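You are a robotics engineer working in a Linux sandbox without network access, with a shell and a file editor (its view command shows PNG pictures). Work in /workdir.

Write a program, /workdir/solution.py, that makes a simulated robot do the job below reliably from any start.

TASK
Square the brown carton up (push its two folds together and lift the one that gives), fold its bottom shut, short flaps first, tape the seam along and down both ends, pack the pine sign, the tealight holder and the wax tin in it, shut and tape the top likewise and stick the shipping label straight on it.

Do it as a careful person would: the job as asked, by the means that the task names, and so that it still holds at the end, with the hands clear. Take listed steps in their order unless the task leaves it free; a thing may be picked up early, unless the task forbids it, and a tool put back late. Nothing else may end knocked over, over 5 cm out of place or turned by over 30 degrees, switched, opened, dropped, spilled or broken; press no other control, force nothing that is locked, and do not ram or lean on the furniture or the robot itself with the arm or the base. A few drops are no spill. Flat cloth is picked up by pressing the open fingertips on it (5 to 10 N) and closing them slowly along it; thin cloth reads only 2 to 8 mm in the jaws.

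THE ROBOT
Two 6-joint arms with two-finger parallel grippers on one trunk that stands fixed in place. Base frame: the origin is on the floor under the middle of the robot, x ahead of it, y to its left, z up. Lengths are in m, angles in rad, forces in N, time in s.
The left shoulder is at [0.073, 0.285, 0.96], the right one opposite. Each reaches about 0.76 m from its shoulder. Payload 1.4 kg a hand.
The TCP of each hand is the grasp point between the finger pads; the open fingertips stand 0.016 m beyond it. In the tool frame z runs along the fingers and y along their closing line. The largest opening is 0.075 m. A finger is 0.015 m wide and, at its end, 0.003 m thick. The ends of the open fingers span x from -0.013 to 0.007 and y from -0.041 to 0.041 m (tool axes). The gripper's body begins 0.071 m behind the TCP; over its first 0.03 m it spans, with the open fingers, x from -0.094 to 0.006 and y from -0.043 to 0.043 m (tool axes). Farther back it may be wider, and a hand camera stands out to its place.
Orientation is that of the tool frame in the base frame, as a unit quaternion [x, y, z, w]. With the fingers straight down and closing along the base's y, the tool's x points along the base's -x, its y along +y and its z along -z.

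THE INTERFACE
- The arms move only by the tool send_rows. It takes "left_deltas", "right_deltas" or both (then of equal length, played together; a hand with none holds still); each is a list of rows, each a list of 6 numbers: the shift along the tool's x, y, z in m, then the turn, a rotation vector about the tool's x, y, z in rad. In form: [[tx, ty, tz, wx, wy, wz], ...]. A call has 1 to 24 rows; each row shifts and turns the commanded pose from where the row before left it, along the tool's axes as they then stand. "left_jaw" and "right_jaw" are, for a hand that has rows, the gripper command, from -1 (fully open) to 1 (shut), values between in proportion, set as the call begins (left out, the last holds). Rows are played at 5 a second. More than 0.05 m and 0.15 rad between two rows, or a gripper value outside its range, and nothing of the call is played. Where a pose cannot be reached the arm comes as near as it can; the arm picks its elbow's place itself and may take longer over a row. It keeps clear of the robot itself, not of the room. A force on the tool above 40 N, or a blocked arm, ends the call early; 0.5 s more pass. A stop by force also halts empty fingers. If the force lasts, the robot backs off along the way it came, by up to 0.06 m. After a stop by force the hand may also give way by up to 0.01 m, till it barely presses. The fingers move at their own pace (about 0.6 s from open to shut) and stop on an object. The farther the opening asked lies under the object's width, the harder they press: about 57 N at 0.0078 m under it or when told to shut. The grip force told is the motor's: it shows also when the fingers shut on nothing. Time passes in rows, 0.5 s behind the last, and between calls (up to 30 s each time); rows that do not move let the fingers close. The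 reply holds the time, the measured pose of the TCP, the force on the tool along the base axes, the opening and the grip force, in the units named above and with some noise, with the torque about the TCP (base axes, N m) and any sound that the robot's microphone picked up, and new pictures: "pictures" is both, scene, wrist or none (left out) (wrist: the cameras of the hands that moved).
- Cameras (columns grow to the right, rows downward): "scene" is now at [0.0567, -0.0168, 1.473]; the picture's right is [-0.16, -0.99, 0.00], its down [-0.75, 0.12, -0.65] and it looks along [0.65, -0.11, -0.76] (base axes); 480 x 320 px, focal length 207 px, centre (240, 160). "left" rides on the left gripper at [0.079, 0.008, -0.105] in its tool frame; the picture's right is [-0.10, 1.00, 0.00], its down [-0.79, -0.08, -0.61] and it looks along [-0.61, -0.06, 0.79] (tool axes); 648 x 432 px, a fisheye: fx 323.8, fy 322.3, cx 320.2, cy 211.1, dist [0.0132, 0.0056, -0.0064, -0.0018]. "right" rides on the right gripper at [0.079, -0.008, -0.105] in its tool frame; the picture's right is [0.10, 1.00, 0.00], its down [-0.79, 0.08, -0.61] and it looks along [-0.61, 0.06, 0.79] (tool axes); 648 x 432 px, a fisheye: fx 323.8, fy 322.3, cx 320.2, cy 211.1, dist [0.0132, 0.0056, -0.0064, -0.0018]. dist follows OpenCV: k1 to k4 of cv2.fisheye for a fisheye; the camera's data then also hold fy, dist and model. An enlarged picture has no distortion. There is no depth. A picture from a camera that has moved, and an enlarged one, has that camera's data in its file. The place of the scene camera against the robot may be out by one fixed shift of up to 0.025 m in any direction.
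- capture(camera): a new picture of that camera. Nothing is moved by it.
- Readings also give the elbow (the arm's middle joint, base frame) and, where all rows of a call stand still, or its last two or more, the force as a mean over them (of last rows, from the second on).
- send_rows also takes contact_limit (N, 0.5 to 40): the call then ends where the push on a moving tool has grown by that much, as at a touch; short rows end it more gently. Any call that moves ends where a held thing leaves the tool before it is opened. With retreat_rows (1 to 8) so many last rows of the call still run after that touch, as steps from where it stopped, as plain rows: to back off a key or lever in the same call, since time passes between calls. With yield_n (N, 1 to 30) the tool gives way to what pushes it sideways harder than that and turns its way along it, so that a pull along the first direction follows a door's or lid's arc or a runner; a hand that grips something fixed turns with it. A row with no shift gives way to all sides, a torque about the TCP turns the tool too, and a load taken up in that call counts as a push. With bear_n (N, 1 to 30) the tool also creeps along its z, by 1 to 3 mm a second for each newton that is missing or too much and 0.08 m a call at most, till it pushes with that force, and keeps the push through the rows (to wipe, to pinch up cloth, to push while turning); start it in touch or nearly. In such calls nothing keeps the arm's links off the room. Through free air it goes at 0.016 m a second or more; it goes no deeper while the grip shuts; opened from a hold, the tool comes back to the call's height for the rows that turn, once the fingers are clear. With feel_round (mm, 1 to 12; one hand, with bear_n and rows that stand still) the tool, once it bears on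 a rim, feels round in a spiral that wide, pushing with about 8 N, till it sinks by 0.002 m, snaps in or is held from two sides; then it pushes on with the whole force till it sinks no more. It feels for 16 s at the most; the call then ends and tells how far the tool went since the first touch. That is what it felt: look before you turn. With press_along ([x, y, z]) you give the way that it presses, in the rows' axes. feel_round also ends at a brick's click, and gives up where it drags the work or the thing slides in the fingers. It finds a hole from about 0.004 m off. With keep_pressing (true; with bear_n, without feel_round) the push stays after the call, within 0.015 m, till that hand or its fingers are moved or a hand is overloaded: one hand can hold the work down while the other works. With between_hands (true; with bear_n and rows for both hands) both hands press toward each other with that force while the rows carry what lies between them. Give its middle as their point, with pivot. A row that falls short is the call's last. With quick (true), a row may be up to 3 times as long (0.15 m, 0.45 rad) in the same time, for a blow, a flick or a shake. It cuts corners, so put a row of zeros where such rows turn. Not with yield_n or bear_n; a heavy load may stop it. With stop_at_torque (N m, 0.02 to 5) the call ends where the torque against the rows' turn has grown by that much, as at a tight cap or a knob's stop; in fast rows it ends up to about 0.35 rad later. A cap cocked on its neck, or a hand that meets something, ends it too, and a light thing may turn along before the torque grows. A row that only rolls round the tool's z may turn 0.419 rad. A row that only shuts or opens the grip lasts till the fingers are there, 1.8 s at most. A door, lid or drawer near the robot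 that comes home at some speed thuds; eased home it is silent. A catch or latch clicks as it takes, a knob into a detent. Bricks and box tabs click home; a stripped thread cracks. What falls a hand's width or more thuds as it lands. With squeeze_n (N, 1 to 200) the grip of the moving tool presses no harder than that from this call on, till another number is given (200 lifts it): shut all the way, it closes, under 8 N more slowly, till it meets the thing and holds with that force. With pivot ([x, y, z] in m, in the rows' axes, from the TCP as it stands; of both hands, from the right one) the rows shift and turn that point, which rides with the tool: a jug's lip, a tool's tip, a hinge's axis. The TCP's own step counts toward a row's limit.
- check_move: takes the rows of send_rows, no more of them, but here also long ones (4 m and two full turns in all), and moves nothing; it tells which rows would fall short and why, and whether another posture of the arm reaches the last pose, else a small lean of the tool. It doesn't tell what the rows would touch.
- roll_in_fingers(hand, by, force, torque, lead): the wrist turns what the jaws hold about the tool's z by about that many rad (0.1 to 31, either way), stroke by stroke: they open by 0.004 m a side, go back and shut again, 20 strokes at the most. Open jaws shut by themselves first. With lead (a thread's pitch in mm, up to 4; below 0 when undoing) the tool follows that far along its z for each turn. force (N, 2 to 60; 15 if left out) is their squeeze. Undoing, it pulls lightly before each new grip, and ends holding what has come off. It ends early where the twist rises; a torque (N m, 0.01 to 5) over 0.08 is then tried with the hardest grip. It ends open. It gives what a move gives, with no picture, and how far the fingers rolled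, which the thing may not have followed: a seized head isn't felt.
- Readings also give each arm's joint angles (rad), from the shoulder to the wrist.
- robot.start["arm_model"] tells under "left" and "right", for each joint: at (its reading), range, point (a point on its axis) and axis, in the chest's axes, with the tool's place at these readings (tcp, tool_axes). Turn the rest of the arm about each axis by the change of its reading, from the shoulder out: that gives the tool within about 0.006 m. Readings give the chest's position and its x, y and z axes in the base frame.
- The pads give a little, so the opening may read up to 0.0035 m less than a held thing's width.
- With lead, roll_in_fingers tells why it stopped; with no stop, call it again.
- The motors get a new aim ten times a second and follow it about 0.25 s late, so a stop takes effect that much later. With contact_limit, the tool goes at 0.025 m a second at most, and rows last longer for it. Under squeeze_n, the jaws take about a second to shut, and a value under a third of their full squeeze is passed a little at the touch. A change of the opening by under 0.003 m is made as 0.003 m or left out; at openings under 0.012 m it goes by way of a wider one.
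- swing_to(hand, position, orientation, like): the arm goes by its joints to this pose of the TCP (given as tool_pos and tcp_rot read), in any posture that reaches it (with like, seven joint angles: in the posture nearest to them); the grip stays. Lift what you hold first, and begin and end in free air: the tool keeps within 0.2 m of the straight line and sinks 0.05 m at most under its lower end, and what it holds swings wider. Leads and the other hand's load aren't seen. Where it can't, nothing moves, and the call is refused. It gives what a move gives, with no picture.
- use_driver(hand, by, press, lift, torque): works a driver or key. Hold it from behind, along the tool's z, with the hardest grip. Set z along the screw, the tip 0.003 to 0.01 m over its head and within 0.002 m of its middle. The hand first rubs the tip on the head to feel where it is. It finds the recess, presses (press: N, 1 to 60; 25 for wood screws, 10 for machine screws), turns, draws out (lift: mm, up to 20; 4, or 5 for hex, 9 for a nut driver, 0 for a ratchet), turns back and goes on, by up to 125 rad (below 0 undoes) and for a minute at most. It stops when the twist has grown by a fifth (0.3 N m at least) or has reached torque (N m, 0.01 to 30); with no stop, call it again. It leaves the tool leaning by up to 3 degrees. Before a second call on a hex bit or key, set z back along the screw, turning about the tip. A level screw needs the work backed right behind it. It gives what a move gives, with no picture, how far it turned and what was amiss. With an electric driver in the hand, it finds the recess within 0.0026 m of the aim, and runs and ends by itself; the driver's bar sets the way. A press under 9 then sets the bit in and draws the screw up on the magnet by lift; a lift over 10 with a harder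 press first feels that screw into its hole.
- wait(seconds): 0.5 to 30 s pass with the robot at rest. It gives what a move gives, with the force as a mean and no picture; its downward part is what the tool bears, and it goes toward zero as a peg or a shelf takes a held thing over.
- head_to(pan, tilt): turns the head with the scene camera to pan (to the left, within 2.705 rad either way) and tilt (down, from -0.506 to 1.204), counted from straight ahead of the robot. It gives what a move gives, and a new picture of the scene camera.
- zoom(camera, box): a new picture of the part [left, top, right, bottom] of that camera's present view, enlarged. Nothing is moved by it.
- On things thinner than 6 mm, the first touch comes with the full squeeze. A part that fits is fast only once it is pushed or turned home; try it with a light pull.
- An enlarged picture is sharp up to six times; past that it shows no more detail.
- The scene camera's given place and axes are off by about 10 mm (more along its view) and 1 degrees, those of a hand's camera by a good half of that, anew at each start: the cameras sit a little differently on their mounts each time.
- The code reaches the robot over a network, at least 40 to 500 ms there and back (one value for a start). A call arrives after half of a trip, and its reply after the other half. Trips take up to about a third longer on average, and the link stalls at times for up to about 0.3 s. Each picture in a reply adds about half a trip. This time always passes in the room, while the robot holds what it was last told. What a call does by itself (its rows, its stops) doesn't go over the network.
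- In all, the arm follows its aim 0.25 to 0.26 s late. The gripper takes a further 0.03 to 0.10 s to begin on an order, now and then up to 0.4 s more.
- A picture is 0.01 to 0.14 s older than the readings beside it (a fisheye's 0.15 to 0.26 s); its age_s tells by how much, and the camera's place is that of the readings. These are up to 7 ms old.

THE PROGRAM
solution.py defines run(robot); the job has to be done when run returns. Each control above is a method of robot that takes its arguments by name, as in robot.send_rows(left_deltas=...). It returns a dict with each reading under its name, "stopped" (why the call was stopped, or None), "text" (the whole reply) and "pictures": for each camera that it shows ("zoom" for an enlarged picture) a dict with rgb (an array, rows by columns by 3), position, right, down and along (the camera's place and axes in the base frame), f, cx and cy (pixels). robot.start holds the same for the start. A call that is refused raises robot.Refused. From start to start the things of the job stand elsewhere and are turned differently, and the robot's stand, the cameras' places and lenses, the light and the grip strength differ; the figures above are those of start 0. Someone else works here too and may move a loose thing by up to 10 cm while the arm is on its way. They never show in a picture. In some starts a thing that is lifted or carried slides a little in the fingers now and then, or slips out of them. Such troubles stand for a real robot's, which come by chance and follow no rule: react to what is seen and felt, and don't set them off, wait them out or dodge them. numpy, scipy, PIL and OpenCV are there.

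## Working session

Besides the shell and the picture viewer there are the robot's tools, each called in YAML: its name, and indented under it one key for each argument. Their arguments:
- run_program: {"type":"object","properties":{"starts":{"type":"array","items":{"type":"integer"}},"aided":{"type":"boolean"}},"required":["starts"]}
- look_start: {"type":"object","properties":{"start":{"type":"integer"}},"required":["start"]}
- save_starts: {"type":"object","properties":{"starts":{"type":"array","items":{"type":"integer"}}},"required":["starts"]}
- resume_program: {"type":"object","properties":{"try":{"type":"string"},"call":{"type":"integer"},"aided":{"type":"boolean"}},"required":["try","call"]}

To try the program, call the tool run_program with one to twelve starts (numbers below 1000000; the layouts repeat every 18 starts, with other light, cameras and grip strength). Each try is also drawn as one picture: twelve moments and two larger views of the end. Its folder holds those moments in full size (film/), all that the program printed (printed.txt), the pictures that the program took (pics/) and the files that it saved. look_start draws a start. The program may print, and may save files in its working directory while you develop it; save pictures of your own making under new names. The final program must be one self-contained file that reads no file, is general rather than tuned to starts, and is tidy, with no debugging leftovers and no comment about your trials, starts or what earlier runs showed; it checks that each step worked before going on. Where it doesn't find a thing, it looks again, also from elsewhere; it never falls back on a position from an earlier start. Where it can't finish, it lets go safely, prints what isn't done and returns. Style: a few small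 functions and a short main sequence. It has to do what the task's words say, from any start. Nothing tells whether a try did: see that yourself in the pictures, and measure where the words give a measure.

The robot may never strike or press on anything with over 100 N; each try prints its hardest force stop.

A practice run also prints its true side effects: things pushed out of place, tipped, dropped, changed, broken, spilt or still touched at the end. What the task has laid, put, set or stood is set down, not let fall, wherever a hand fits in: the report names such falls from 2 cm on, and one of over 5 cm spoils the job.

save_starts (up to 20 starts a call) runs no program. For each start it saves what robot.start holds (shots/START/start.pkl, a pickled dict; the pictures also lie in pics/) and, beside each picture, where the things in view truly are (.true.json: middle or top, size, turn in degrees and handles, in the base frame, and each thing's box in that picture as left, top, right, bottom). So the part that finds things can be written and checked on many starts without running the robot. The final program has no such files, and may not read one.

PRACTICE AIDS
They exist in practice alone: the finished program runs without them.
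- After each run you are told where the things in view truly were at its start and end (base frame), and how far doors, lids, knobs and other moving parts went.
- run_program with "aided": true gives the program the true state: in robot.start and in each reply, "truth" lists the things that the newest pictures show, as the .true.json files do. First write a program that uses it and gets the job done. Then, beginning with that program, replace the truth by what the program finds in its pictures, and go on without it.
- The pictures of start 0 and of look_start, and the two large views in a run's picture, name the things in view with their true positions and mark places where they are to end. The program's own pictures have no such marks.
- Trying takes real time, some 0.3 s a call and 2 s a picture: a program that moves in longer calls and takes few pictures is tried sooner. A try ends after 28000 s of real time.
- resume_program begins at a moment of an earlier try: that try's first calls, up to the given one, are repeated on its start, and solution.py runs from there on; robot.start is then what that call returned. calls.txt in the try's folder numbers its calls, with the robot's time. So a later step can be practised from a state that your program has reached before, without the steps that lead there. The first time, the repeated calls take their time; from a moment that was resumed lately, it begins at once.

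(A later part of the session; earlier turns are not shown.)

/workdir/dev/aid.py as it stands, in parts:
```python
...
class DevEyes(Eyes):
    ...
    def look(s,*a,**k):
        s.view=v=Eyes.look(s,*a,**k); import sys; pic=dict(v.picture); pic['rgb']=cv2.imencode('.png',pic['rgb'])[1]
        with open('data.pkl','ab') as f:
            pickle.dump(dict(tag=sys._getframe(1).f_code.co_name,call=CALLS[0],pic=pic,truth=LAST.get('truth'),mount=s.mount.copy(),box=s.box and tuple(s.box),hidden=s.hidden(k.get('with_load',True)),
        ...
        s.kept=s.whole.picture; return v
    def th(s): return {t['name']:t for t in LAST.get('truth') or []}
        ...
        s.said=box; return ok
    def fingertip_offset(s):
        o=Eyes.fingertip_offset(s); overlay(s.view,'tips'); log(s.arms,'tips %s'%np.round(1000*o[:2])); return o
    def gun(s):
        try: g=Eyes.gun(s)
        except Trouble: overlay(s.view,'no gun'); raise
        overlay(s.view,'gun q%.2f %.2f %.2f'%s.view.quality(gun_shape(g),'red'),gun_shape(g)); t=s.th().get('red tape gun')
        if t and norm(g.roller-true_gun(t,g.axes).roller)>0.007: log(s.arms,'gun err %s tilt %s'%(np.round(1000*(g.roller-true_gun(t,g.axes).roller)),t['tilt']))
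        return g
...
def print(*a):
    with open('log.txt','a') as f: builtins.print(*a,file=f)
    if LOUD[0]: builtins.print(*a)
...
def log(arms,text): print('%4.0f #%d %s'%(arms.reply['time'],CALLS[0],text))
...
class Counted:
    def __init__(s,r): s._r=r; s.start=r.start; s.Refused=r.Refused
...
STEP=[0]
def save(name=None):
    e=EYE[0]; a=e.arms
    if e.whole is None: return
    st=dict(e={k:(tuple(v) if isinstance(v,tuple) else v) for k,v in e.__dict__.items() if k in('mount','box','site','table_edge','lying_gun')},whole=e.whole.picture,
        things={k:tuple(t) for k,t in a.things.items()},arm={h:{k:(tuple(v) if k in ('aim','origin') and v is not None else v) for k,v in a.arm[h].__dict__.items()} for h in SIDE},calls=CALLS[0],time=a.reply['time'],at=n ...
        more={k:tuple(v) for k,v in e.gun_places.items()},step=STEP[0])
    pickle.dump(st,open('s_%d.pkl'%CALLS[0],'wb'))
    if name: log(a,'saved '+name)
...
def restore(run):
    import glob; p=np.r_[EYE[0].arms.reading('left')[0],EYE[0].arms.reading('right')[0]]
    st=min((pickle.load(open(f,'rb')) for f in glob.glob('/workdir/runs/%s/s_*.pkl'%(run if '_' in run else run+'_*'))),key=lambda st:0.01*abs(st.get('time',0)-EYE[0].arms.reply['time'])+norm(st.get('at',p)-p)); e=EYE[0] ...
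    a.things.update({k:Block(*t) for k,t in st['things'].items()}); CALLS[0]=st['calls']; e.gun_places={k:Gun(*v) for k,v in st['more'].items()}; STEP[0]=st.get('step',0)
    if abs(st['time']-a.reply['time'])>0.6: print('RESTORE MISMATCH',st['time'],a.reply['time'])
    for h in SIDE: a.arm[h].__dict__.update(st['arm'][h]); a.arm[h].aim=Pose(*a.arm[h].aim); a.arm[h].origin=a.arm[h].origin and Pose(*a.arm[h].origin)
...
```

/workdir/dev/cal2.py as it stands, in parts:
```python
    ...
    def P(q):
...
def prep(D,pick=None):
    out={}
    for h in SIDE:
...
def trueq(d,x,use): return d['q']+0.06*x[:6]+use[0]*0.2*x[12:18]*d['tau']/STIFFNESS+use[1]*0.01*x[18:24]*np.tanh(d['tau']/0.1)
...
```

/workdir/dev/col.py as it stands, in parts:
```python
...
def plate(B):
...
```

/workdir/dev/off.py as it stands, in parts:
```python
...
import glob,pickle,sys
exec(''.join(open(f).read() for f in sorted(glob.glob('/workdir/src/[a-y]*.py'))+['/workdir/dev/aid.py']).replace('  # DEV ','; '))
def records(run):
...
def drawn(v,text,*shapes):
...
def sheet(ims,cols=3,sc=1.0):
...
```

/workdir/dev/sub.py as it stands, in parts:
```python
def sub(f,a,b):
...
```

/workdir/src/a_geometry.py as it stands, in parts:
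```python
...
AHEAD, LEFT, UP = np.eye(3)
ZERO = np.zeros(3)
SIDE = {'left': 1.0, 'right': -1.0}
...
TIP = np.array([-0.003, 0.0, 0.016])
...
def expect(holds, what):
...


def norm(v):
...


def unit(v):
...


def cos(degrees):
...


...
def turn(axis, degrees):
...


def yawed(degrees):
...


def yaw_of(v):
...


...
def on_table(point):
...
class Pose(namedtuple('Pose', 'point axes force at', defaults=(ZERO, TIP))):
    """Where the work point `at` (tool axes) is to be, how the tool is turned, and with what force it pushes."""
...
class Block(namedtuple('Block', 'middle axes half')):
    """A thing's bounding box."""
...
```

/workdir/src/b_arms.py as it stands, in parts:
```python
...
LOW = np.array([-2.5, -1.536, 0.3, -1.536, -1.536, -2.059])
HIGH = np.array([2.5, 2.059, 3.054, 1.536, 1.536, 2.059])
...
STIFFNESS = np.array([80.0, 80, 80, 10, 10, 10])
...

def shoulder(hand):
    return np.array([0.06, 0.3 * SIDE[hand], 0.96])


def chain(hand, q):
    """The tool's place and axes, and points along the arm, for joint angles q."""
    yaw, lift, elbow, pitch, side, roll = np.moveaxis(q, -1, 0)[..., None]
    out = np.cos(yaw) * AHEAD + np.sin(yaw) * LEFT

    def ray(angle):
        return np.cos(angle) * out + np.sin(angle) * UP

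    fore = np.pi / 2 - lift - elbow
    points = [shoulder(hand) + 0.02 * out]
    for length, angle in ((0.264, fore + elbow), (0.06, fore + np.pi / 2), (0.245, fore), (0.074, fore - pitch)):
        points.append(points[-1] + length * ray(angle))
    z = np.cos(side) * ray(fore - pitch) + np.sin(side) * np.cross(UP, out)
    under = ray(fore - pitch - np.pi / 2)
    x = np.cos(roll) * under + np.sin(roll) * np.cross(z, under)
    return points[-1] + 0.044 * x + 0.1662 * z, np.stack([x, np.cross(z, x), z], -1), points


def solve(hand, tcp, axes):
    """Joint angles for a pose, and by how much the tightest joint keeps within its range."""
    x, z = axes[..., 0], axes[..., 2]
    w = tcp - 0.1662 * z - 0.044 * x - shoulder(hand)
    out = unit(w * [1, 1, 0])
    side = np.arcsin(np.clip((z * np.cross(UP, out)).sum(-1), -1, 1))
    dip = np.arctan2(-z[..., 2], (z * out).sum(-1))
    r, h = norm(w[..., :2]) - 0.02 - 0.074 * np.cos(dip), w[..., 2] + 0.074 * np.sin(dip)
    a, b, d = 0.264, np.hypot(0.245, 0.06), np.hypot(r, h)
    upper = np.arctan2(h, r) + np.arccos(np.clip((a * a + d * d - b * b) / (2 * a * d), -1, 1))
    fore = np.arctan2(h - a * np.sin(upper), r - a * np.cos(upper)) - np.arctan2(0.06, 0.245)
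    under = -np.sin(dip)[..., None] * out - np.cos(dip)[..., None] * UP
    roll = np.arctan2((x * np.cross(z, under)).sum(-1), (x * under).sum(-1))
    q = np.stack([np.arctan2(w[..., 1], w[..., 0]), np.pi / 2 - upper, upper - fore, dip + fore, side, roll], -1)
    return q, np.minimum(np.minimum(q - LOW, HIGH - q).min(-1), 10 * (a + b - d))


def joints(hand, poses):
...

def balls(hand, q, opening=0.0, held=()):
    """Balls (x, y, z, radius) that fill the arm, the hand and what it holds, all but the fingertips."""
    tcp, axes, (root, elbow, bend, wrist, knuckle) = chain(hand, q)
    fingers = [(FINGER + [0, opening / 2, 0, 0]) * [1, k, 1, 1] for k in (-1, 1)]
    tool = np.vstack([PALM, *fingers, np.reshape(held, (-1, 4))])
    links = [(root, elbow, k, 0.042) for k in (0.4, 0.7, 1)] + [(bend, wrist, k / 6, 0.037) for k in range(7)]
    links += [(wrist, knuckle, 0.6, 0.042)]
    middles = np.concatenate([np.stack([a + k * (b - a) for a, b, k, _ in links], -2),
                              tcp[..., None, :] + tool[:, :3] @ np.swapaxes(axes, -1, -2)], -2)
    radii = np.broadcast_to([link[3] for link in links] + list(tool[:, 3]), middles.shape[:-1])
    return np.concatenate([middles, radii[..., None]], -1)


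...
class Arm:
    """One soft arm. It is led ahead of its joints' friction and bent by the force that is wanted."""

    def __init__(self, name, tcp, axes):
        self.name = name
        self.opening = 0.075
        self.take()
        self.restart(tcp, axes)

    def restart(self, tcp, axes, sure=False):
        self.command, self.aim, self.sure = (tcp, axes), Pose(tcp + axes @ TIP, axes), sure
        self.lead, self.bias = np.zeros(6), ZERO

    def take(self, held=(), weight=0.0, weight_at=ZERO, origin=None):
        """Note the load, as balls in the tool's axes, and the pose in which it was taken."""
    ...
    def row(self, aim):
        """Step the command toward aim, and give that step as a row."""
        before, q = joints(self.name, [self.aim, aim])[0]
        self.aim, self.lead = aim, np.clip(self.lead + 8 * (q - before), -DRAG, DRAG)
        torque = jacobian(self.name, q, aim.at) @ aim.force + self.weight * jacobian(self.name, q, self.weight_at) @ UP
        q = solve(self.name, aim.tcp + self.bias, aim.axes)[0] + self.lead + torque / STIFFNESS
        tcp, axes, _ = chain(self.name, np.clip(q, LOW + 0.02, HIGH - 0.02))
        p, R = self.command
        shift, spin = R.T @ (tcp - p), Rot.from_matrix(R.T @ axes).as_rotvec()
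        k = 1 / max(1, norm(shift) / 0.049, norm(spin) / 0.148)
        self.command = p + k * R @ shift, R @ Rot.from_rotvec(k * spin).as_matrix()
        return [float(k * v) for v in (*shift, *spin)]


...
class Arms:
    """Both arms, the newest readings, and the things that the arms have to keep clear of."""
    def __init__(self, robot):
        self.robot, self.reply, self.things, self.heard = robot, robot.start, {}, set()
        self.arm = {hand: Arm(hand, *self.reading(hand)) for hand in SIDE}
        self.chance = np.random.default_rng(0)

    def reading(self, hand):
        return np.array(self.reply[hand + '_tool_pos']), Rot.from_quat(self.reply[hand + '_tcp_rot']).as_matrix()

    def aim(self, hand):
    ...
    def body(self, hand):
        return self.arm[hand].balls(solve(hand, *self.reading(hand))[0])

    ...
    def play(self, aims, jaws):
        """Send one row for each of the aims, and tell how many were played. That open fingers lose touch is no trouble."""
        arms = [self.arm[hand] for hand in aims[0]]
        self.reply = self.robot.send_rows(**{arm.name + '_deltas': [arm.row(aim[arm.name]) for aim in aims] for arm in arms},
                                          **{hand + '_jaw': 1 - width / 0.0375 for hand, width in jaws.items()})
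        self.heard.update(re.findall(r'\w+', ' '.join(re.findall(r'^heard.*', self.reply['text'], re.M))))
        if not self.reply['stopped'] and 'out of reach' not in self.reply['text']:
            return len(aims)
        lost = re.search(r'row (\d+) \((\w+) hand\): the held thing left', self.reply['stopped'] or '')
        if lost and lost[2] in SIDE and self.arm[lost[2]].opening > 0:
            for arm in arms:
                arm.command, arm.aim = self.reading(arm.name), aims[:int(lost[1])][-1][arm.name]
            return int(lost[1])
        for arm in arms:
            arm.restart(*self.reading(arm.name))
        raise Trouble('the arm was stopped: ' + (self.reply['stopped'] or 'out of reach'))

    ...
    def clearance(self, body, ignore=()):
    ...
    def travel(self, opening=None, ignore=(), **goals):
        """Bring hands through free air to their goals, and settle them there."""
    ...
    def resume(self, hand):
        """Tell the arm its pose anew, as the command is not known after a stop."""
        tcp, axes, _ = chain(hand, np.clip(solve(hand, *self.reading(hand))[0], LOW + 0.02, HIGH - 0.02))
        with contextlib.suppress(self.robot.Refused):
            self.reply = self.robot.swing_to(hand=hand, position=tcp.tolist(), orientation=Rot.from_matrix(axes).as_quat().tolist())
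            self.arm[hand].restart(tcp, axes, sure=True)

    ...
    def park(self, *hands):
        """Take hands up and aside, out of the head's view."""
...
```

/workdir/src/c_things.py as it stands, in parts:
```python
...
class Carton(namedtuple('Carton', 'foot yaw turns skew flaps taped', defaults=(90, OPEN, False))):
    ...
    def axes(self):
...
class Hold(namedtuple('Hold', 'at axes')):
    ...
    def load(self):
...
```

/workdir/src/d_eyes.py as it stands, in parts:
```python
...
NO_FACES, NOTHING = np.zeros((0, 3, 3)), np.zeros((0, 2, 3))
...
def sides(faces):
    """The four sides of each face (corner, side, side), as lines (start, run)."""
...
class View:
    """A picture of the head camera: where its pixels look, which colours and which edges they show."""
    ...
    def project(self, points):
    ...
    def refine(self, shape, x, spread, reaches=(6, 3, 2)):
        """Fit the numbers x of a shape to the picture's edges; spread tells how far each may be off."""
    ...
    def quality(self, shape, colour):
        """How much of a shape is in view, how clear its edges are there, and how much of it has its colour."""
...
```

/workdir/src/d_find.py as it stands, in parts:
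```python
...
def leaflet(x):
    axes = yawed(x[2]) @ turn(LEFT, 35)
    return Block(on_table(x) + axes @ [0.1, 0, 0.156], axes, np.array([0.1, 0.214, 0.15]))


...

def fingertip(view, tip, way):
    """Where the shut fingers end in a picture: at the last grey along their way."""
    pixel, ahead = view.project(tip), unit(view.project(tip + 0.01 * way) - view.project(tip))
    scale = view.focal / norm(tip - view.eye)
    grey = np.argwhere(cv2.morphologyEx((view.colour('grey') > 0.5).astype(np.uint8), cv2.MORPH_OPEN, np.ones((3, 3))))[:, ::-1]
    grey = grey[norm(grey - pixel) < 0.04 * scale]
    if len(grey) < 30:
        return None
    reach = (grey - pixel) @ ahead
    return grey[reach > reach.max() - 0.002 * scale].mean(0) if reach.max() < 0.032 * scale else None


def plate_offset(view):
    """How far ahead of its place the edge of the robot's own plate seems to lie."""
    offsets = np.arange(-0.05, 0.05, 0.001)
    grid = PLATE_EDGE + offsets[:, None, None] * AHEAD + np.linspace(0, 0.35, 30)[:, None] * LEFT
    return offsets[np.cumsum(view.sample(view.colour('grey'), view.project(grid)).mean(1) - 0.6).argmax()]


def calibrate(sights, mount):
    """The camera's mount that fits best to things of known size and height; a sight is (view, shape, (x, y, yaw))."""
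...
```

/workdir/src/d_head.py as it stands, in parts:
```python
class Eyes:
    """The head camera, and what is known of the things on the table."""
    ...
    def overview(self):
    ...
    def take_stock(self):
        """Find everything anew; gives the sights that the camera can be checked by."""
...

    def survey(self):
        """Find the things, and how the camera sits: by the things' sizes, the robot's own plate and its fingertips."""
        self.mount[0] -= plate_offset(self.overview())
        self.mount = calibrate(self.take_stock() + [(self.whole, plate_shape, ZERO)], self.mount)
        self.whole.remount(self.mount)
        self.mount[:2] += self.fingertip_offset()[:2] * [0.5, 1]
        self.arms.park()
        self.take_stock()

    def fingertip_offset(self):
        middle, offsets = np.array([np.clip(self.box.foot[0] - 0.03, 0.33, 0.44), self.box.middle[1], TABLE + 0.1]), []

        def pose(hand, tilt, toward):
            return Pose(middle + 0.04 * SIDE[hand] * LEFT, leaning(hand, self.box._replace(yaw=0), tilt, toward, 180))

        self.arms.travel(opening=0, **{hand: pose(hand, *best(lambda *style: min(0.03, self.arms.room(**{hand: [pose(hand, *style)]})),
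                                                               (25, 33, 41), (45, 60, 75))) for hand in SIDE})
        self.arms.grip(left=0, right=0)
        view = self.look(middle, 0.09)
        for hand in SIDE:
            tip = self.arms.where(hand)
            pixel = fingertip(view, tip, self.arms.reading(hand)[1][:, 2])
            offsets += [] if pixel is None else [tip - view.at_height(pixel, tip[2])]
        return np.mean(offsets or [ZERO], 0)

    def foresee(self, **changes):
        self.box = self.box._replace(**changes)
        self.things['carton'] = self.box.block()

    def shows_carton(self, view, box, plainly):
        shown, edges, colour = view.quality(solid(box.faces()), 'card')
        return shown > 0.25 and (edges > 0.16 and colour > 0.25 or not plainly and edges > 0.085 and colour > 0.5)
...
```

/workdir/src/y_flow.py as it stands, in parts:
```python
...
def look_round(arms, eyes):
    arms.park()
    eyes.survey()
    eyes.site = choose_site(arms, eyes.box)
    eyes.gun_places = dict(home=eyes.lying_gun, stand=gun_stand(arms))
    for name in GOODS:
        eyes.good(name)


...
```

```bash
cd /workdir && cat > /tmp/t3.py <<'E'
exec(open('/workdir/dev/off.py').read())
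T={3:((0.463,-0.359),(0.5,0.426),(0.393,0.065)),9:((0.428,-0.423),(0.502,0.319),(0.376,-0.009)),7:((0.504,-0.496),(0.494,0.264),(0.454,-0.022))}
for s in T:
    d=list(records('144_start%d'%s))[-1]; th={k:Block(*v) for k,v in d['things'].items()}
    print(s,'mount',(1000*d['mount'][:3]).round(),np.degrees(d['mount'][3:]).round(2),[(1000*(p[:2]-t)).round() for p,t in zip((th['red board'].middle,th['black board'].middle,d['box'][0]),T[s])], open('runs/144_start%d/log.txt'%s).read().split('tips')[1][:12])
    D=pickle.load(open('runs/144_start%d/cal.pkl'%s,'rb'))
    for h in SIDE:
        S=[x for x in D['shots'] if x['hand']==h]; q=np.array([solve(h,*x['pose'])[0] for x in S]); r=np.array([x['q'] for x in S])[:,[0,1,3,4,5,6]]
        A=np.array([np.polyfit(r[:,i],q[:,i],1) for i in range(6)]); print('  ',A[:,0].round(3),A[:,1].round(3),np.degrees((q-A[:,0]*r-A[:,1]).std(0)).round(2))
    print(D['shots'][0]['pic']['f'],D['shots'][0]['pic']['dist'])
E
python3 /tmp/t3.py
```

```text
3 mount [12. -3. -4.] [ 0.59 -0.16  0.33] [array([ 3., -4.]), array([ 8., -2.]), array([ 5., -4.])]  [ 5. -2.]
 
   [-1.     1.     1.001  1.     1.    -1.   ] [ 0.     0.    -0.001 -0.001 -1.57   0.   ] [0.04 0.06 0.08 0.15 0.06 0.09]
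   [ 0.999  0.999  0.999  0.998 -0.999  1.   ] [ 0.001 -0.     0.002 -0.001  1.57   0.   ] [0.04 0.06 0.09 0.15 0.07 0.13]
323.8 [ 0.013  0.006 -0.006 -0.002]
9 mount [ 14.  19. -12.] [-1.15  0.06  0.06] [array([ 2., -3.]), array([ 2., -0.]), array([ 3., -2.])]  [ 5. 18.]
 
   [-0.999  1.     1.001  1.     1.    -1.   ] [-0.     0.    -0.002  0.001 -1.57  -0.   ] [0.04 0.05 0.09 0.14 0.09 0.09]
   [ 1.  1.  1.  1. -1.  1.] [-0.     0.    -0.001 -0.     1.571 -0.   ] [0.03 0.06 0.04 0.08 0.06 0.09]
323.8 [ 0.013  0.006 -0.006 -0.002]
7 mount [-8. -1. 17.] [-0.78 -0.21  0.2 ] [array([-5., -1.]), array([-3.,  0.]), array([-6., -1.])]  [-8. -2.]
 
   [-1.     1.001  1.001  1.     1.    -1.   ] [-0.     0.    -0.002  0.    -1.57   0.001] [0.04 0.06 0.09 0.13 0.07 0.08]
   [ 0.999  1.     1.     1.    -1.     1.   ] [ 0.     0.     0.    -0.001  1.571 -0.   ] [0.06 0.06 0.07 0.12 0.08 0.1 ]
323.8 [ 0.013  0.006 -0.006 -0.002]
```

```bash
cd /workdir && cat > dev/cal3.py <<'E'
__name__='x'; exec(open('/workdir/dev/cal2.py').read())
N=36
def fit3(D,P,on):
    w=lambda k:float(k in on); use=(w('flex'),w('play'))
    def res(X):
        n=unit(D['axes']@[1,0.1*X[1],0.1*X[2]]); o=D['o']+0.03*X[0]*n; eye=D['eye']+w('head')*0.004*X[3:6]; Rh=Rot.from_rotvec(w('head')*0.005*X[6:9]).as_matrix(); r=[]
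        for (h,d),x in zip(P.items(),X[9:].reshape(2,-1)):
            hr=d['hr']@Rh.T; G=eye+hr*((o-eye)@n/(hr@n))[...,None]; t,R,_=chain(h,trueq(d,x,use))
            p=t+R@(d['c']+0.003*x[6:9])+w('base')*0.005*x[24:27]; C=R@Rot.from_rotvec(0.006*x[9:12]).as_matrix()@d['C']
            B=Rot.from_rotvec(w('tilt')*0.01*np.r_[x[27:29],0]).as_matrix(); p=shoulder(h)+(p-shoulder(h))@B.T; C=B@C
            u=unit((G-p[:,None])@C); a=lambda u:u[...,:2]/norm(u[...,:2])[...,None]*np.arccos(u[...,2:]); s=a(d['wr'])
            s=s*(1+w('f')*0.01*x[29]+w('k')*0.02*x[30]*(s*s).sum(-1,keepdims=True))+w('c')*0.01*x[31:33]
            r.append((324*(a(u)-s)).ravel())
        return np.concatenate(r)
    X=np.zeros(9+2*N)
    for sc in (20,5,2):
        def f(X): r=res(X); return np.r_[r/np.sqrt(1+np.abs(r/sc)**2)**0.5/2.5,X]
        s=least_squares(f,X); X=s.x
    r=res(X).reshape(-1,16,2); m=np.median(r,1)
    return X,np.median(norm(r)),np.median(norm(r-m[:,None])),s.cost
for s in (3,9,7):
    D=pickle.load(open('/tmp/cal%s.pkl'%s,'rb')); P=prep(D)
    for on in ('','head','flex play','flex play head','flex play f k c','flex play base','flex play tilt','flex play f k c head','flex play base tilt f k c head'):
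        X,med,inner,cost=fit3(D,P,on.split()); x=X[9:].reshape(2,-1)
        print(s,'%-32s'%on,'med %.2f in %.2f cost %.0f'%(med,inner,cost),*([(4*X[3:6]).round(),(0.29*X[6:9]).round(1)] if 'head' in on else []),*(['base',(5*x[:,24:27]).round().ravel()] if 'base' in on else []),*(['tilt',(0.57*x[:,27:29]).round(1).ravel()] if 'tilt' in on else []),*(['lens',x[:,29:33].round(1).ravel()] if ' k' in on else []))
E
time python3 dev/cal3.py
```

```text
3                                  med 2.72 in 1.10 cost 402
3 head                             med 1.60 in 0.62 cost 217 [ 11. -13.  -6.] [ 0.2 -0.1 -2. ]
3 flex play                        med 1.87 in 0.99 cost 270
3 flex play head                   med 1.17 in 0.56 cost 164 [ 13. -10.  -8.] [ 0.2  0.  -1.6]
3 flex play f k c                  med 1.78 in 1.01 cost 263 lens [-0.7 -0.   0.2  0.9 -0.6  0.4  0.  -1. ]
3 flex play base                   med 1.03 in 0.51 cost 136 base [-23.   9.   8.   4.  -3.   3.]
3 flex play tilt                   med 1.91 in 0.94 cost 267 tilt [-0.1 -0.6 -0.1 -0.1]
3 flex play f k c head             med 1.12 in 0.56 cost 158 [ 13. -10.  -8.] [ 0.2  0.  -1.6] lens [-0.6  0.   0.3  0.4 -0.7  0.3  0.1 -1.1]
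3 flex play base tilt f k c head   med 1.03 in 0.50 cost 127 [ 6. -2. -3.] [-0.  -0.1 -0.4] base [-16.   7.   3.   6.  -3.   1.] tilt [-0.2 -0.4 -0.2 -0.1] lens [-0.7  0.   0.3  0.2 -0.5  0.3 -0.1 -0.7]
9                                  med 3.00 in 1.63 cost 408
9 head                             med 1.50 in 0.72 cost 191 [ 3. 18. -4.] [-0.3  0.1  2.4]
9 flex play                        med 2.11 in 1.33 cost 266
9 flex play head                   med 1.28 in 0.69 cost 151 [ 3. 15. -4.] [-0.3  0.2  2.1]
9 flex play f k c                  med 2.06 in 1.29 cost 259 lens [-0.6  0.  -0.1 -0.4 -0.   0.5 -0.7  1.3]
9 flex play base                   med 1.19 in 0.60 cost 114 base [ 19.  -4.   4. -18.  -6.   4.]
9 flex play tilt                   med 2.01 in 1.26 cost 255 tilt [-0.2 -1.1 -0.3  0. ]
9 flex play f k c head             med 1.29 in 0.72 cost 148 [ 3. 15. -4.] [-0.3  0.2  2.1] lens [-0.2 -0.1  0.2 -0.2 -0.2  0.1 -0.7  0.5]
9 flex play base tilt f k c head   med 1.18 in 0.58 cost 107 [ 1.  4. -2.] [0.1 0.1 0.5] base [ 14.  -2.   0. -15.  -4.   2.] tilt [ 0.3 -0.5  0.2  0.1] lens [-0.2 -0.1  0.3  0.1 -0.3  0.1 -0.6  0.3]
7                                  med 2.19 in 1.18 cost 820
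7 head                             med 1.55 in 0.65 cost 756 [-12.   0.   2.] [-0.2  0.5 -0.2]
7 flex play                        med 1.70 in 1.02 cost 777
7 flex play head                   med 1.18 in 0.63 cost 720 [-13.   2.   3.] [-0.1  0.4 -0.1]
7 flex play f k c                  med 1.76 in 0.95 cost 751 lens [-2.4 -0.2  0.9  0.  -0.7 -0.4  0.8  0.7]
7 flex play base                   med 1.19 in 0.63 cost 723 base [14. -4.  1. 16.  4.  2.]
7 flex play tilt                   med 1.48 in 0.93 cost 760 tilt [ 0.1 -1.3  0.4 -0.7]
7 flex play f k c head             med 1.18 in 0.69 cost 701 [-11.   2.   2.] [-0.1  0.5 -0.2] lens [-2.  -0.1  0.9  0.4 -0.6 -0.3  0.8  0.6]
7 flex play base tilt f k c head   med 1.11 in 0.64 cost 695 [-7.  2.  0.] [-0.   0.3 -0.1] base [ 4. -2. -0.  8. -1. -0.] tilt [-0.1 -0.   0.6  0.1] lens [-2.  -0.1  0.9  0.3 -0.7 -0.3  0.8  0.5]
real	0m32.697s
user	1m4.693s
sys	0m0.068s
```

```bash
cd /workdir && cat > dev/cal4.py <<'E'
__name__='x'; exec(open('/workdir/dev/cal2.py').read())
N=27
def pose(h,d,x,use):
    t,R,_=chain(h,d['q']+0.07*x[:6]+(use[0]*0.2*x[12:18]+use[2]*0.06)*d['tau']/STIFFNESS+(use[1]*0.01*x[18:24]+use[3]*0.004)*np.tanh(d['tau']/0.1)); return t+0.015*x[24:27],R
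def fit3(D,P,use):
    def res(X):
        n=unit(D['axes']@[1,0.1*X[1],0.1*X[2]]); o=D['o']+0.03*X[0]*n; eye=D['eye']; r=[]
        for (h,d),x in zip(P.items(),X[3:].reshape(2,-1)):
            hr=d['hr']; G=eye+hr*((o-eye)@n/(hr@n))[...,None]; t,R=pose(h,d,x,use)
            p=t+R@(d['c']+0.003*x[6:9]); C=R@Rot.from_rotvec(0.006*x[9:12]).as_matrix()@d['C']
            r.append((324*(unit((G-p[:,None])@C)-d['wr'])).ravel())
        return np.concatenate(r)
    X=np.zeros(3+2*N)
    for sc in (20,5,2):
        def f(X): r=res(X); return np.r_[r/np.sqrt(1+np.abs(r/sc)**2)**0.5/2.5,X]
        s=least_squares(f,X); X=s.x
    r=res(X).reshape(-1,16,3)
    return X,np.median(norm(r)),s.cost
def tip(P,X,use): return [(lambda t,R:1000*(t+R@TIP))(*pose(h,d,x,use)) for (h,d),x in zip(P.items(),X[3:].reshape(2,-1))]
for s in (3,9,7):
    D=pickle.load(open('/tmp/cal%s.pkl'%s,'rb')); P=prep(D); E0=None
    for use in ((1,1,0,0),(0,0,0,0),(0,0,1,0),(0,0,0,1),(0,0,1,1)):
        X,med,cost=fit3(D,P,use); x=X[3:].reshape(2,-1); E=tip(P,X,use); E0=E0 or E
        print(s,use,'med %.2f cost %.0f'%(med,cost),'diff',[(e-e0).mean(0).round().tolist() for e,e0 in zip(E,E0)],['%.1f'%np.sqrt((norm(e-e0)**2).mean()) for e,e0 in zip(E,E0)])
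        if use[0]:
            for k in x: print('     off',(4*k[:6]).round(1),'base',(15*k[24:]).round(),'cam',(3*k[6:9]).round(),(0.34*k[9:12]).round(1),'flex',(0.2*k[13:18]).round(2),'play',(0.57*k[19:24]).round(1))
    for use in ((0,0,0,0),(0,0,1,1)):
      for n in (6,9,12):
        r=[]
        for seed in range(3):
            X=fit3(D,prep(D,lambda m:np.random.default_rng(seed).permutation(m)[:n]),use)[0]; r+=['%.1f'%np.sqrt((norm(e-e0)**2).mean()) for e,e0 in zip(tip(P,X,use),E0)]
        print('   ',use,n,*r)
E
time python3 dev/cal4.py
```

```text
3 (1, 1, 0, 0) med 1.05 cost 126 diff [[0.0, 0.0, 0.0], [0.0, 0.0, 0.0]] ['0.0', '0.0']
     off [-0.4 -1.2  1.6 -8.2 -0.7 -3.9] base [-25.   8.  11.] cam [-0.  1.  9.] [ 0.2 -0.5 -0.1] flex [ 0.06 -0.09  0.02  0.04 -0.  ] play [ 0.2  0.  -0.1  0.2 -0. ]
     off [-0.2  0.2 -0.3 -0.2  0.7 -0.4] base [ 4. -4.  4.] cam [-3. -4.  2.] [0.  0.3 0.1] flex [ 0.03  0.02  0.03 -0.01  0.03] play [-0.  -0.   0.1  0.3  0.5]
3 (0, 0, 0, 0) med 1.45 cost 162 diff [[2.0, 1.0, -4.0], [3.0, -1.0, -4.0]] ['5.3', '5.1']
3 (0, 0, 1, 0) med 1.43 cost 158 diff [[0.0, 1.0, -2.0], [1.0, -0.0, -2.0]] ['2.6', '2.5']
3 (0, 0, 0, 1) med 1.25 cost 141 diff [[1.0, -0.0, -1.0], [1.0, 0.0, -2.0]] ['2.5', '2.1']
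3 (0, 0, 1, 1) med 1.25 cost 142 diff [[-1.0, -1.0, 1.0], [-0.0, 0.0, 0.0]] ['2.1', '0.9']
    (0, 0, 0, 0) 6 6.2 6.4 12.7 10.4 9.9 4.3
    (0, 0, 0, 0) 9 6.2 6.6 7.0 4.2 9.8 4.8
    (0, 0, 0, 0) 12 5.2 5.1 5.1 4.5 6.1 3.4
    (0, 0, 1, 1) 6 6.2 10.4 7.6 6.7 6.7 3.3
    (0, 0, 1, 1) 9 3.1 2.0 2.5 2.8 4.4 2.0
    (0, 0, 1, 1) 12 2.7 1.5 1.8 2.2 2.3 2.2
9 (1, 1, 0, 0) med 1.18 cost 99 diff [[0.0, 0.0, 0.0], [0.0, 0.0, 0.0]] ['0.0', '0.0']
     off [ 0.5  0.1  0.8  3.  -1.8  0.6] base [21. -2.  4.] cam [ 2. -1. -1.] [ 0.1 -0.4  0. ] flex [0.05 0.03 0.06 0.14 0.04] play [0.  0.  0.3 0.2 0.3]
     off [ 0.1 -0.6 -0.2 -5.7  0.1 -1.3] base [-19.  -5.   5.] cam [-4. -4.  3.] [ 0.2 -0.3  0.1] flex [ 0.09  0.09  0.09  0.11 -0.  ] play [ 0.3 -0.   0.1  0.   0.1]
9 (0, 0, 0, 0) med 1.40 cost 127 diff [[2.0, 0.0, -5.0], [2.0, -1.0, -2.0]] ['5.4', '3.6']
9 (0, 0, 1, 0) med 1.34 cost 118 diff [[1.0, 1.0, -4.0], [1.0, -0.0, -2.0]] ['4.2', '2.0']
9 (0, 0, 0, 1) med 1.30 cost 115 diff [[2.0, -0.0, -3.0], [2.0, -1.0, -1.0]] ['4.0', '3.0']
9 (0, 0, 1, 1) med 1.25 cost 105 diff [[1.0, 0.0, -2.0], [1.0, -0.0, -0.0]] ['2.8', '1.5']
    (0, 0, 0, 0) 6 11.7 11.4 3.8 5.0 4.6 6.3
    (0, 0, 0, 0) 9 5.2 4.4 5.1 4.7 10.0 5.8
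    (0, 0, 0, 0) 12 5.1 3.7 8.8 6.6 7.5 4.5
    (0, 0, 1, 1) 6 7.4 5.3 1.7 3.9 2.8 2.9
    (0, 0, 1, 1) 9 3.6 1.3 2.6 2.7 7.3 5.1
    (0, 0, 1, 1) 12 3.5 1.5 4.6 3.2 3.7 1.9
7 (1, 1, 0, 0) med 1.16 cost 829 diff [[0.0, 0.0, 0.0], [0.0, 0.0, 0.0]] ['0.0', '0.0']
     off [-0.2 -0.8  0.9  4.9  0.8 -0.7] base [19. -2. -2.] cam [-9.  4.  3.] [-0.1  0.1 -0.1] flex [ 0.06 -0.03  0.03 -0.09  0.02] play [-0.   0.  -0.3  0.5  0.2]
     off [-0.9  0.5  0.2  5.   1.1  0.5] base [19.  4.  2.] cam [-8.  1.  5.] [-0.5 -0.8 -0. ] flex [ 0.01  0.03  0.03 -0.04  0.04] play [0.3 0.  0.2 0.3 0.6]
7 (0, 0, 0, 0) med 1.48 cost 870 diff [[1.0, 2.0, 0.0], [1.0, -0.0, -1.0]] ['2.8', '1.2']
7 (0, 0, 1, 0) med 1.50 cost 870 diff [[-0.0, 2.0, 1.0], [-0.0, 0.0, 0.0]] ['2.3', '1.3']
7 (0, 0, 0, 1) med 1.24 cost 840 diff [[0.0, 1.0, 1.0], [1.0, -1.0, 0.0]] ['1.7', '1.1']
7 (0, 0, 1, 1) med 1.29 cost 843 diff [[-1.0, 0.0, 1.0], [-0.0, 0.0, 1.0]] ['1.9', '1.5']
    (0, 0, 0, 0) 6 3.3 5.5 10.4 8.5 6.9 8.1
    (0, 0, 0, 0) 9 3.1 1.9 7.6 3.5 6.0 5.6
    (0, 0, 0, 0) 12 2.9 3.5 6.0 1.9 7.4 3.0
    (0, 0, 1, 1) 6 2.1 4.0 9.4 7.4 5.4 7.3
    (0, 0, 1, 1) 9 2.5 3.5 5.5 1.4 3.8 3.7
    (0, 0, 1, 1) 12 1.9 4.0 4.2 1.8 3.7 1.4
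real	0m35.353s
user	1m10.058s
sys	0m0.104s
```

```bash
cd /workdir && python3 - <<'E'
import json,glob
n=0
for i in range(18):
    for f in glob.glob(f'/workdir/shots/{i}/pics/000_*.true.json'):
        for t in json.load(open(f))['things']:
            if 'leaflet' in t['name'] and n<3: print(i,{k:v for k,v in t.items() if k!='box'}); n+=1
E
cat > /tmp/t4.py <<'E'
exec(open('/workdir/dev/off.py').read())
for s in (3,9,7):
    D=pickle.load(open('/workdir/runs/144_start%s/cal.pkl'%s,'rb')); L=Block(*D['leaflet']); d=list(records('144_start%d'%s))[-1]; v=View(D['ref'][0],D['mount'],d['w'])
    foot=L.middle-L.axes@[0.1,0,0.156]
    def shape(x):
        ax=yawed(x[2])@turn(LEFT,x[3]); o=on_table(x)+x[6]*ax[:,2]; return NO_FACES,sides(np.array([(o-x[4]*ax[:,1],2*x[4]*ax[:,1],x[5]*ax[:,2])]))
    x=v.refine(shape,[*foot[:2],yaw_of(L.axes[:,0]),32,0.214,0.3,0.003],[0.02,0.02,3,5,0.01,0.01,1e-5],(8,6,3,2,2)); print(foot,x.round(4),v.quality(shape(x),'grey')[:2] if 0 else '', (shape(x)[1][:,0]+shape(x)[1][:,1]/2).mean(0))
    if s==7: sheet([drawn(v,'',shape(x))],1,1.5)
E
python3 /tmp/t4.py
```

```text
3 {'name': 'carton leaflet', 'centre': [0.689, 0.014, 0.873], 'size': [0.42, 0.193, 0.265], 'yaw': -91.0, 'tilt': 0, 'foot_top_z': [0.74, 1.005]}
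3 {'name': 'carton leaflet', 'centre': [0.689, 0.014, 0.873], 'size': [0.42, 0.193, 0.265], 'yaw': -91.0, 'tilt': 0, 'foot_top_z': [0.74, 1.005]}
3 {'name': 'carton leaflet', 'centre': [0.689, 0.014, 0.873], 'size': [0.42, 0.193, 0.265], 'yaw': -91.0, 'tilt': 0, 'foot_top_z': [0.74, 1.005]}
[0.593 0.013 0.74 ] [ 0.597  0.012 -0.689 29.843  0.211  0.303  0.003]  [0.674 0.011 0.874]
[ 0.582 -0.12   0.74 ] [ 0.586 -0.119  1.926 30.617  0.211  0.302  0.003]  [ 0.664 -0.116  0.872]
[ 0.644 -0.169  0.74 ] [ 0.647 -0.167  0.382 30.982  0.21   0.3    0.003]  [ 0.726 -0.167  0.871]
```

```bash
cd /workdir && cp -r src src_bak144 && cat > src/d_gauge.py <<'E'
# ---------------------------------------------------------------- gauging the arms

FAULT_SPREAD = np.array([0.011, 0.014, 0.014, 0.09, 0.02, 0.035, 0.02, 0.015, 0.005])
CAMERA_AT, CAMERA_SIGHT = np.array([0.079, 0, -0.105]), unit([-0.45, 0, 0.89])
Shot = namedtuple('Shot', 'hand q at head_rays hand_rays')


def gauging_poses(arms, hand, count=12):
    """Postures, as unlike as can be, in which the hand's camera faces the leaflet."""
    sheet = arms.things['leaflet']
    q = arms.chance.uniform(LOW + 0.2, HIGH - 0.2, (300000, 6))
    tcp, axes, _ = chain(hand, q)
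    sight = sheet.middle - 0.1 * sheet.axes[:, 0] - tcp - axes @ CAMERA_AT
    q = q[(np.abs((tcp - [0.38, 0.08 * SIDE[hand], 0.94]) / [0.13, 0.23, 0.11]).max(1) < 1) & (axes[:, 2, 2] < 0.1) & (norm(sight) < 0.55)
          & ((unit(sight) * (axes @ CAMERA_SIGHT)).sum(1) > cos(33)) & (unit(sight) @ sheet.axes[:, 0] > cos(55))]
    q = q[arms.clearance(arms.arm[hand].balls(q)) > 0.04]
    chosen = [0]
    while len(chosen) < count:
        chosen.append(norm(q[:, None] - q[chosen]).min(1).argmax())
    q = q[chosen][np.argsort(q[chosen, 5])]
    return [Pose(tcp, axes, ZERO, ZERO) for tcp, axes in zip(*chain(hand, q)[:2])]


def on_page(sheet, spots):
    """Points on the leaflet's face, by millimetres from a corner."""
    return sheet.middle + (0.001 * spots - [0.23, 0.17]) @ sheet.axes[:, 1:].T - 0.1 * sheet.axes[:, 0]


def marks(rgb, project, sheet):
    """Striking points of the leaflet as a picture shows it, and their descriptions."""
    pixels = project(on_page(sheet, np.stack(np.meshgrid(np.arange(460), np.arange(340)), -1))).astype(np.float32)
    page = cv2.remap(cv2.cvtColor(rgb, cv2.COLOR_RGB2GRAY), pixels, None, cv2.INTER_LINEAR)
    spots, looks = cv2.SIFT_create(contrastThreshold=0.012).detectAndCompute(cv2.GaussianBlur(page, (0, 0), 1), None)
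    return np.array([spot.pt for spot in spots]), looks


def hand_shot(hand, q, picture, head, head_marks, sheet):
    """The rays from the head, and from the hand's camera in the tool's axes, to the same points of the leaflet."""
    def fisheye(points):
        d = (points - picture['position']) @ np.column_stack([picture[k] for k in ('right', 'down', 'along')])
        off = np.minimum(1.5, np.arctan2(norm(d[..., :2]), d[..., 2]))[..., None]
        bent = off * np.polyval([*picture['dist'][::-1], 1], off ** 2)
        return [picture['cx'], picture['cy']] + bent * unit(d[..., :2]) * [picture['f'], picture['fy']] - 0.5

    (spots, looks), (tcp, axes, _) = marks(picture['rgb'], fisheye, sheet), chain(hand, q, AS_TOLD)
    expect(len(spots) > 12, 'the leaflet is not in view')
    pairs = np.array([(spots[a.queryIdx], head_marks[0][a.trainIdx])
                      for a, b in cv2.BFMatcher().knnMatch(looks, head_marks[1], k=2) if a.distance < 0.8 * b.distance])
    expect(len(pairs) > 12, 'the leaflet is not in view')
    pairs = pairs[cv2.findHomography(pairs[:, 0], pairs[:, 1], cv2.RANSAC, 2.0)[1][:, 0] > 0]
    expect(len(np.unique(pairs[:, 1].round(-1), axis=0)) > 12, 'the leaflet is not in view')
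    seen, known = on_page(sheet, pairs[np.linspace(0, len(pairs) - 1, 32).astype(int)]).swapaxes(0, 1)
    return Shot(hand, q + sag(hand, q), (picture['position'] - tcp) @ axes, unit(known - head.eye), unit(seen - picture['position']) @ axes)


def arm_faults(shots, eye, sheet):
    """The faults of both arms that bring the shots into line, and by how many pixels they then still miss.
    The leaflet and the hands' cameras may be a little off as well."""
    groups = [Shot(*map(np.array, zip(*(shot for shot in shots if shot.hand == hand)))) for hand in SIDE]

    def misses(x):
        normal, found = unit(sheet.axes @ [1, 0.01 * x[0], 0.015 * x[1]]), []
        depth = (sheet.middle - 0.1 * sheet.axes[:, 0] - eye) @ normal + 0.003 * x[2]
        for hand, shot, own in zip(SIDE, groups, x[3:].reshape(2, -1)):
            tcp, axes, _ = chain(hand, shot.q, FAULT_SPREAD * own[:9])
            points = eye + shot.head_rays * depth / (shot.head_rays @ normal)[..., None]
            rays = unit((points - tcp[:, None]) @ axes - (shot.at + 0.004 * own[9:12])[:, None])
            found.append(324 * (rays @ Rot.from_rotvec(0.006 * own[12:]).as_matrix() - shot.hand_rays))
        return np.concatenate(found).reshape(-1, 3)

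    def weighed(x, scale):
        miss = misses(x)
        return np.concatenate([(miss / (1 + (norm(miss)[:, None] / scale) ** 2) ** 0.35).ravel() / 3.5, x])

    x = np.zeros(33)
    for scale in (30, 8, 3):
        x = least_squares(weighed, x, args=[scale]).x
    return FAULT_SPREAD * x[3:].reshape(2, -1)[:, :9], np.median(norm(misses(x)))


E
cat > /tmp/e1.py <<'E'
exec(open('/workdir/dev/sub.py').read())
B='src/b_arms.py'
sub(B,'''def shoulder(hand):
    return np.array([0.06, 0.3 * SIDE[hand], 0.96])


def chain(hand, q):
    """The tool's place and axes, and points along the arm, for joint angles q."""
    yaw, lift, elbow, pitch, side, roll = np.moveaxis(q, -1, 0)[..., None]
''','''# How far each arm's six joints and its shoulder are from what the robot takes them to be; see Eyes.gauge_arms.
AS_TOLD = np.zeros(9)
FAULTS = dict.fromkeys(SIDE, AS_TOLD)


def shoulder(hand, fault):
    return fault[6:] + [0.06, 0.3 * SIDE[hand], 0.96]


def chain(hand, q, fault=None):
    """The tool's place and axes, and points along the arm, for the motors' angles q."""
    fault = FAULTS[hand] if fault is None else fault
    yaw, lift, elbow, pitch, side, roll = np.moveaxis(q + fault[:6], -1, 0)[..., None]
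''')
sub(B,"points = [shoulder(hand) + 0.02 * out]","points = [shoulder(hand, fault) + 0.02 * out]")
sub(B,'''def solve(hand, tcp, axes):
    """Joint angles for a pose, and by how much the tightest joint keeps within its range."""
''','''def solve(hand, tcp, axes, fault=None):
    """The motors' angles for a pose, and by how much the tightest joint keeps within its range."""
    fault = FAULTS[hand] if fault is None else fault
''')
sub(B,"0.044 * x - shoulder(hand)","0.044 * x - shoulder(hand, fault)")
sub(B,"dip + fore, side, roll], -1)","dip + fore, side, roll], -1) - fault[:6]")
sub(B,'''def balls(hand, q,''','''def sag(hand, q):
    """How far the joints hang below their motors, by their play and under the arm's weight."""
    tcp, axes, (root, elbow, bend, wrist, knuckle) = chain(hand, q + 1e-4 * np.eye(7, 6))
    energy = (7.4 * (root + elbow) + 4.9 * (bend + wrist) + 3.9 * (wrist + knuckle) + 7.8 * (tcp + axes @ [-0.035, 0, -0.105])) @ UP
    torque = (energy[6] - energy[:6]) / 1e-4
    return 0.06 * torque / STIFFNESS + 0.004 * np.tanh(torque / 0.1)


def balls(hand, q,''')
sub(B,'''    def __init__(self, name, tcp, axes):
        self.name = name
        self.opening = 0.075
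        self.take()
        self.restart(tcp, axes)

    def restart(self, tcp, axes, sure=False):
        self.command, self.aim, self.sure = (tcp, axes), Pose(tcp + axes @ TIP, axes), sure
''','''    def __init__(self, name, q):
        self.name = name
        self.opening = 0.075
        self.take()
        self.restart(q)

    def pose(self, q):
        return chain(self.name, q + sag(self.name, q))[:2]

    def restart(self, q, sure=False):
        tcp, axes = self.pose(q)
        self.command, self.aim, self.sure = chain(self.name, q, AS_TOLD)[:2], Pose(tcp + axes @ TIP, axes), sure
''')
sub(B,'''aim.axes)[0] + self.lead + torque / STIFFNESS
        tcp, axes, _ = chain(self.name, np.clip(q, LOW + 0.02, HIGH - 0.02))''','''aim.axes)[0] - sag(self.name, q) + self.lead + torque / STIFFNESS
        tcp, axes, _ = chain(self.name, np.clip(q, LOW + 0.02, HIGH - 0.02), AS_TOLD)''')
sub(B,"Arm(hand, *self.reading(hand))","Arm(hand, self.angles(hand))")
sub(B,'''    def reading(self, hand):
        return np.array(self.reply[hand + '_tool_pos']), Rot.from_quat(self.reply[hand + '_tcp_rot']).as_matrix()
''','''    def angles(self, hand):
        return solve(hand, np.array(self.reply[hand + '_tool_pos']), Rot.from_quat(self.reply[hand + '_tcp_rot']).as_matrix(), AS_TOLD)[0]

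    def reading(self, hand):
        return self.arm[hand].pose(self.angles(hand))
''')
sub(B,"balls(solve(hand, *self.reading(hand))[0])","balls(self.angles(hand))")
sub(B,"arm.command, arm.aim = self.reading(arm.name), aims","arm.command, arm.aim = chain(arm.name, self.angles(arm.name), AS_TOLD)[:2], aims")
sub(B,"arm.restart(*self.reading(arm.name))","arm.restart(self.angles(arm.name))")
sub(B,'''        tcp, axes, _ = chain(hand, np.clip(solve(hand, *self.reading(hand))[0], LOW + 0.02, HIGH - 0.02))
''','''        q = np.clip(self.angles(hand), LOW + 0.02, HIGH - 0.02)
        tcp, axes, _ = chain(hand, q, AS_TOLD)
''')
sub(B,"self.arm[hand].restart(tcp, axes, sure=True)","self.arm[hand].restart(q, sure=True)")
F='src/d_find.py'
sub(F,'''    axes = yawed(x[2]) @ turn(LEFT, 35)
    return Block(on_table(x) + axes @ [0.1, 0, 0.156], axes, np.array([0.1, 0.214, 0.15]))''','''    axes = yawed(x[2]) @ turn(LEFT, 30.5)
    return Block(on_table(x) + axes @ [0.1, 0, 0.154], axes, np.array([0.1, 0.211, 0.151]))''')
s=open('/workdir/'+F).read(); i=s.index('def fingertip('); j=s.index('def plate_offset'); open('/workdir/'+F,'w').write(s[:i]+s[j:])
H='src/d_head.py'
s=open('/workdir/'+H).read(); i=s.index('    def survey(self):'); j=s.index('    def foresee(self')
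open('/workdir/'+H,'w').write(s[:i]+'''    def survey(self):
        """Find the things, and how the camera sits: by the things' sizes and by the robot's own plate."""
        self.mount[0] -= plate_offset(self.overview())
        self.mount = calibrate(self.take_stock() + [(self.whole, plate_shape, ZERO)], self.mount)
        self.take_stock()

    def gauge_arms(self):
        """The arms are not quite where they read. Find their faults from how their cameras and the head see the leaflet."""
        arms, sheet = self.arms, self.things['leaflet']
        head = self.look(sheet.middle - 0.1 * sheet.axes[:, 0], 0.2)
        sheet = leaflet(head.refine(leaflet_shape, [*(sheet.middle - sheet.axes @ [0.1, 0, 0.154])[:2], yaw_of(sheet.axes[:, 0])], [0.01, 0.01, 3]))
        head_marks, shots = marks(head.picture['rgb'], head.project, sheet), []
        for hand in SIDE:
            for pose in gauging_poses(arms, hand):
                with contextlib.suppress(Trouble):
                    arms.travel(**{hand: pose})
                    arms.reply = self.robot.wait(seconds=0.5)
                    picture = self.robot.capture(camera=hand)['pictures'][hand]
                    shots.append(hand_shot(hand, arms.angles(hand), picture, head, head_marks, sheet))
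            arms.park(hand)
            expect(sum(shot.hand == hand for shot in shots) >= 7, f'the {hand} hand does not see the leaflet')
        faults, miss = arm_faults(shots, head.eye, sheet)  # DEV print('gauge', len(shots), round(miss, 2), np.degrees(faults[:, :6]).round(1).tolist(), (1000 * faults[:, 6:]).round().tolist())
        expect(miss < 2.5, 'the arms are not gauged')
        self.mount[1] -= faults[:, 7].mean()
        faults[:, 7] -= faults[:, 7].mean()
        for hand, fault in zip(SIDE, faults):
            q = solve(hand, arms.aim(hand).tcp, arms.aim(hand).axes)[0]
            FAULTS[hand] = fault
            arms.arm[hand].aim = Pose(*chain(hand, q)[:2], ZERO, ZERO)

'''+s[j:])
sub('src/y_flow.py','''    eyes.survey()
''','''    eyes.survey()
    eyes.gauge_arms()
    eyes.take_stock()
''')
A='dev/aid.py'
s=open('/workdir/'+A).read(); i=s.index('    def fingertip_offset'); j=s.index('    def gun(s)'); open('/workdir/'+A,'w').write(s[:i]+s[j:])
sub(A,"step=STEP[0])","step=STEP[0],faults=dict(FAULTS),q=np.r_[a.angles('left'),a.angles('right')])")
sub(A,"import glob; p=np.r_[EYE[0].arms.reading('left')[0],EYE[0].arms.reading('right')[0]]","import glob; p=np.r_[EYE[0].arms.angles('left'),EYE[0].arms.angles('right')]")
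sub(A,"norm(st.get('at',p)-p)); e=EYE[0];","0.3*norm(st['q']-p)); FAULTS.update(st['faults']); e=EYE[0];")
E
python3 /tmp/e1.py; cat > /tmp/t5.py <<'E'
exec(open('/workdir/dev/off.py').read()); import time,types
for s in (3,9,7):
    D=pickle.load(open('/workdir/runs/144_start%s/cal.pkl'%s,'rb')); L=Block(*D['leaflet']); d=list(records('144_start%d'%s))[-1]; head=View(D['ref'][0],D['mount'],d['w'])
    foot=L.middle-L.axes@[0.1,0,0.156]; sh=leaflet(head.refine(leaflet_shape,[foot[0]+0.004,foot[1],yaw_of(L.axes[:,0])],[0.01,0.01,3])); hm=marks(head.picture['rgb'],head.project,sh); shots=[]; t0=time.time()
    for x in D['shots']:
        try: shots.append(hand_shot(x['hand'],solve(x['hand'],*x['pose'])[0],x['pic'],head,hm,sh))
        except Trouble: pass
    t1=time.time(); F,miss=arm_faults(shots,head.eye,sh); print(s,len(shots),'%.1f %.1f s miss %.2f'%(t1-t0,time.time()-t1,miss),np.degrees(F[:,:6]).round(1).tolist(),(1000*F[:,6:]).round().tolist())
    def tips(F): return np.concatenate([(lambda t,R,_:t+R@TIP)(*chain(h,np.array([x.q for x in shots if x.hand==h]),f)) for h,f in zip(SIDE,F)])
    r=[]
    for k in range(6):
        p=np.random.default_rng(k).permutation(len(shots))[:22]; r.append(1000*np.sqrt((norm(tips(arm_faults([shots[i] for i in p],head.eye,sh)[0])-tips(F))**2).mean()))
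    print('   half',np.round(r,1),'mean tip',(1000*(tips(F)-tips(0*F)).mean(0)).round())
    arms=Arms(types.SimpleNamespace(start=D['start'])); arms.things.update({k:Block(*v) for k,v in d['things'].items()}); arms.things['leaflet']=sh; t0=time.time(); P=gauging_poses(arms,'left'); print('   poses %.1f s'%(time.time()-t0),joints('left',P)[0].std(0).round(2))
E
python3 /tmp/t5.py
```

```text
3 43 2.0 0.4 s miss 1.24 [[-0.1, -1.2, 0.5, -8.6, -0.7, -3.8], [0.0, -0.4, -0.4, -0.5, 0.6, -0.4]] [[-29.0, 6.0, 9.0], [5.0, -5.0, 2.0]]
   half [1.5 3.1 1.9 2.5 2.2 1.4] mean tip [-4. -3. 18.]
   poses 0.3 s [0.65 0.56 0.73 1.   0.94 1.37]
9 42 1.9 0.4 s miss 1.26 [[0.3, -0.4, 0.5, 3.1, -1.9, 0.5], [0.1, 0.3, -0.5, -6.1, 0.1, -1.2]] [[23.0, -1.0, 1.0], [-21.0, -7.0, 8.0]]
   half [1.2 1.1 1.5 1.9 2.1 1.5] mean tip [ 4. -0.  6.]
   poses 0.3 s [0.51 0.5  0.74 0.88 0.97 1.26]
7 43 1.9 0.3 s miss 1.23 [[0.3, -0.1, -0.1, 4.2, 0.7, -0.7], [-0.9, -0.3, -0.1, 5.3, 1.1, 0.3]] [[13.0, -4.0, 6.0], [18.0, 3.0, 2.0]]
   half [1.4 2.5 2.6 2.8 2.8 2. ] mean tip [ 8.  1. -1.]
   poses 0.3 s [0.38 0.38 0.66 0.94 0.84 1.37]
```

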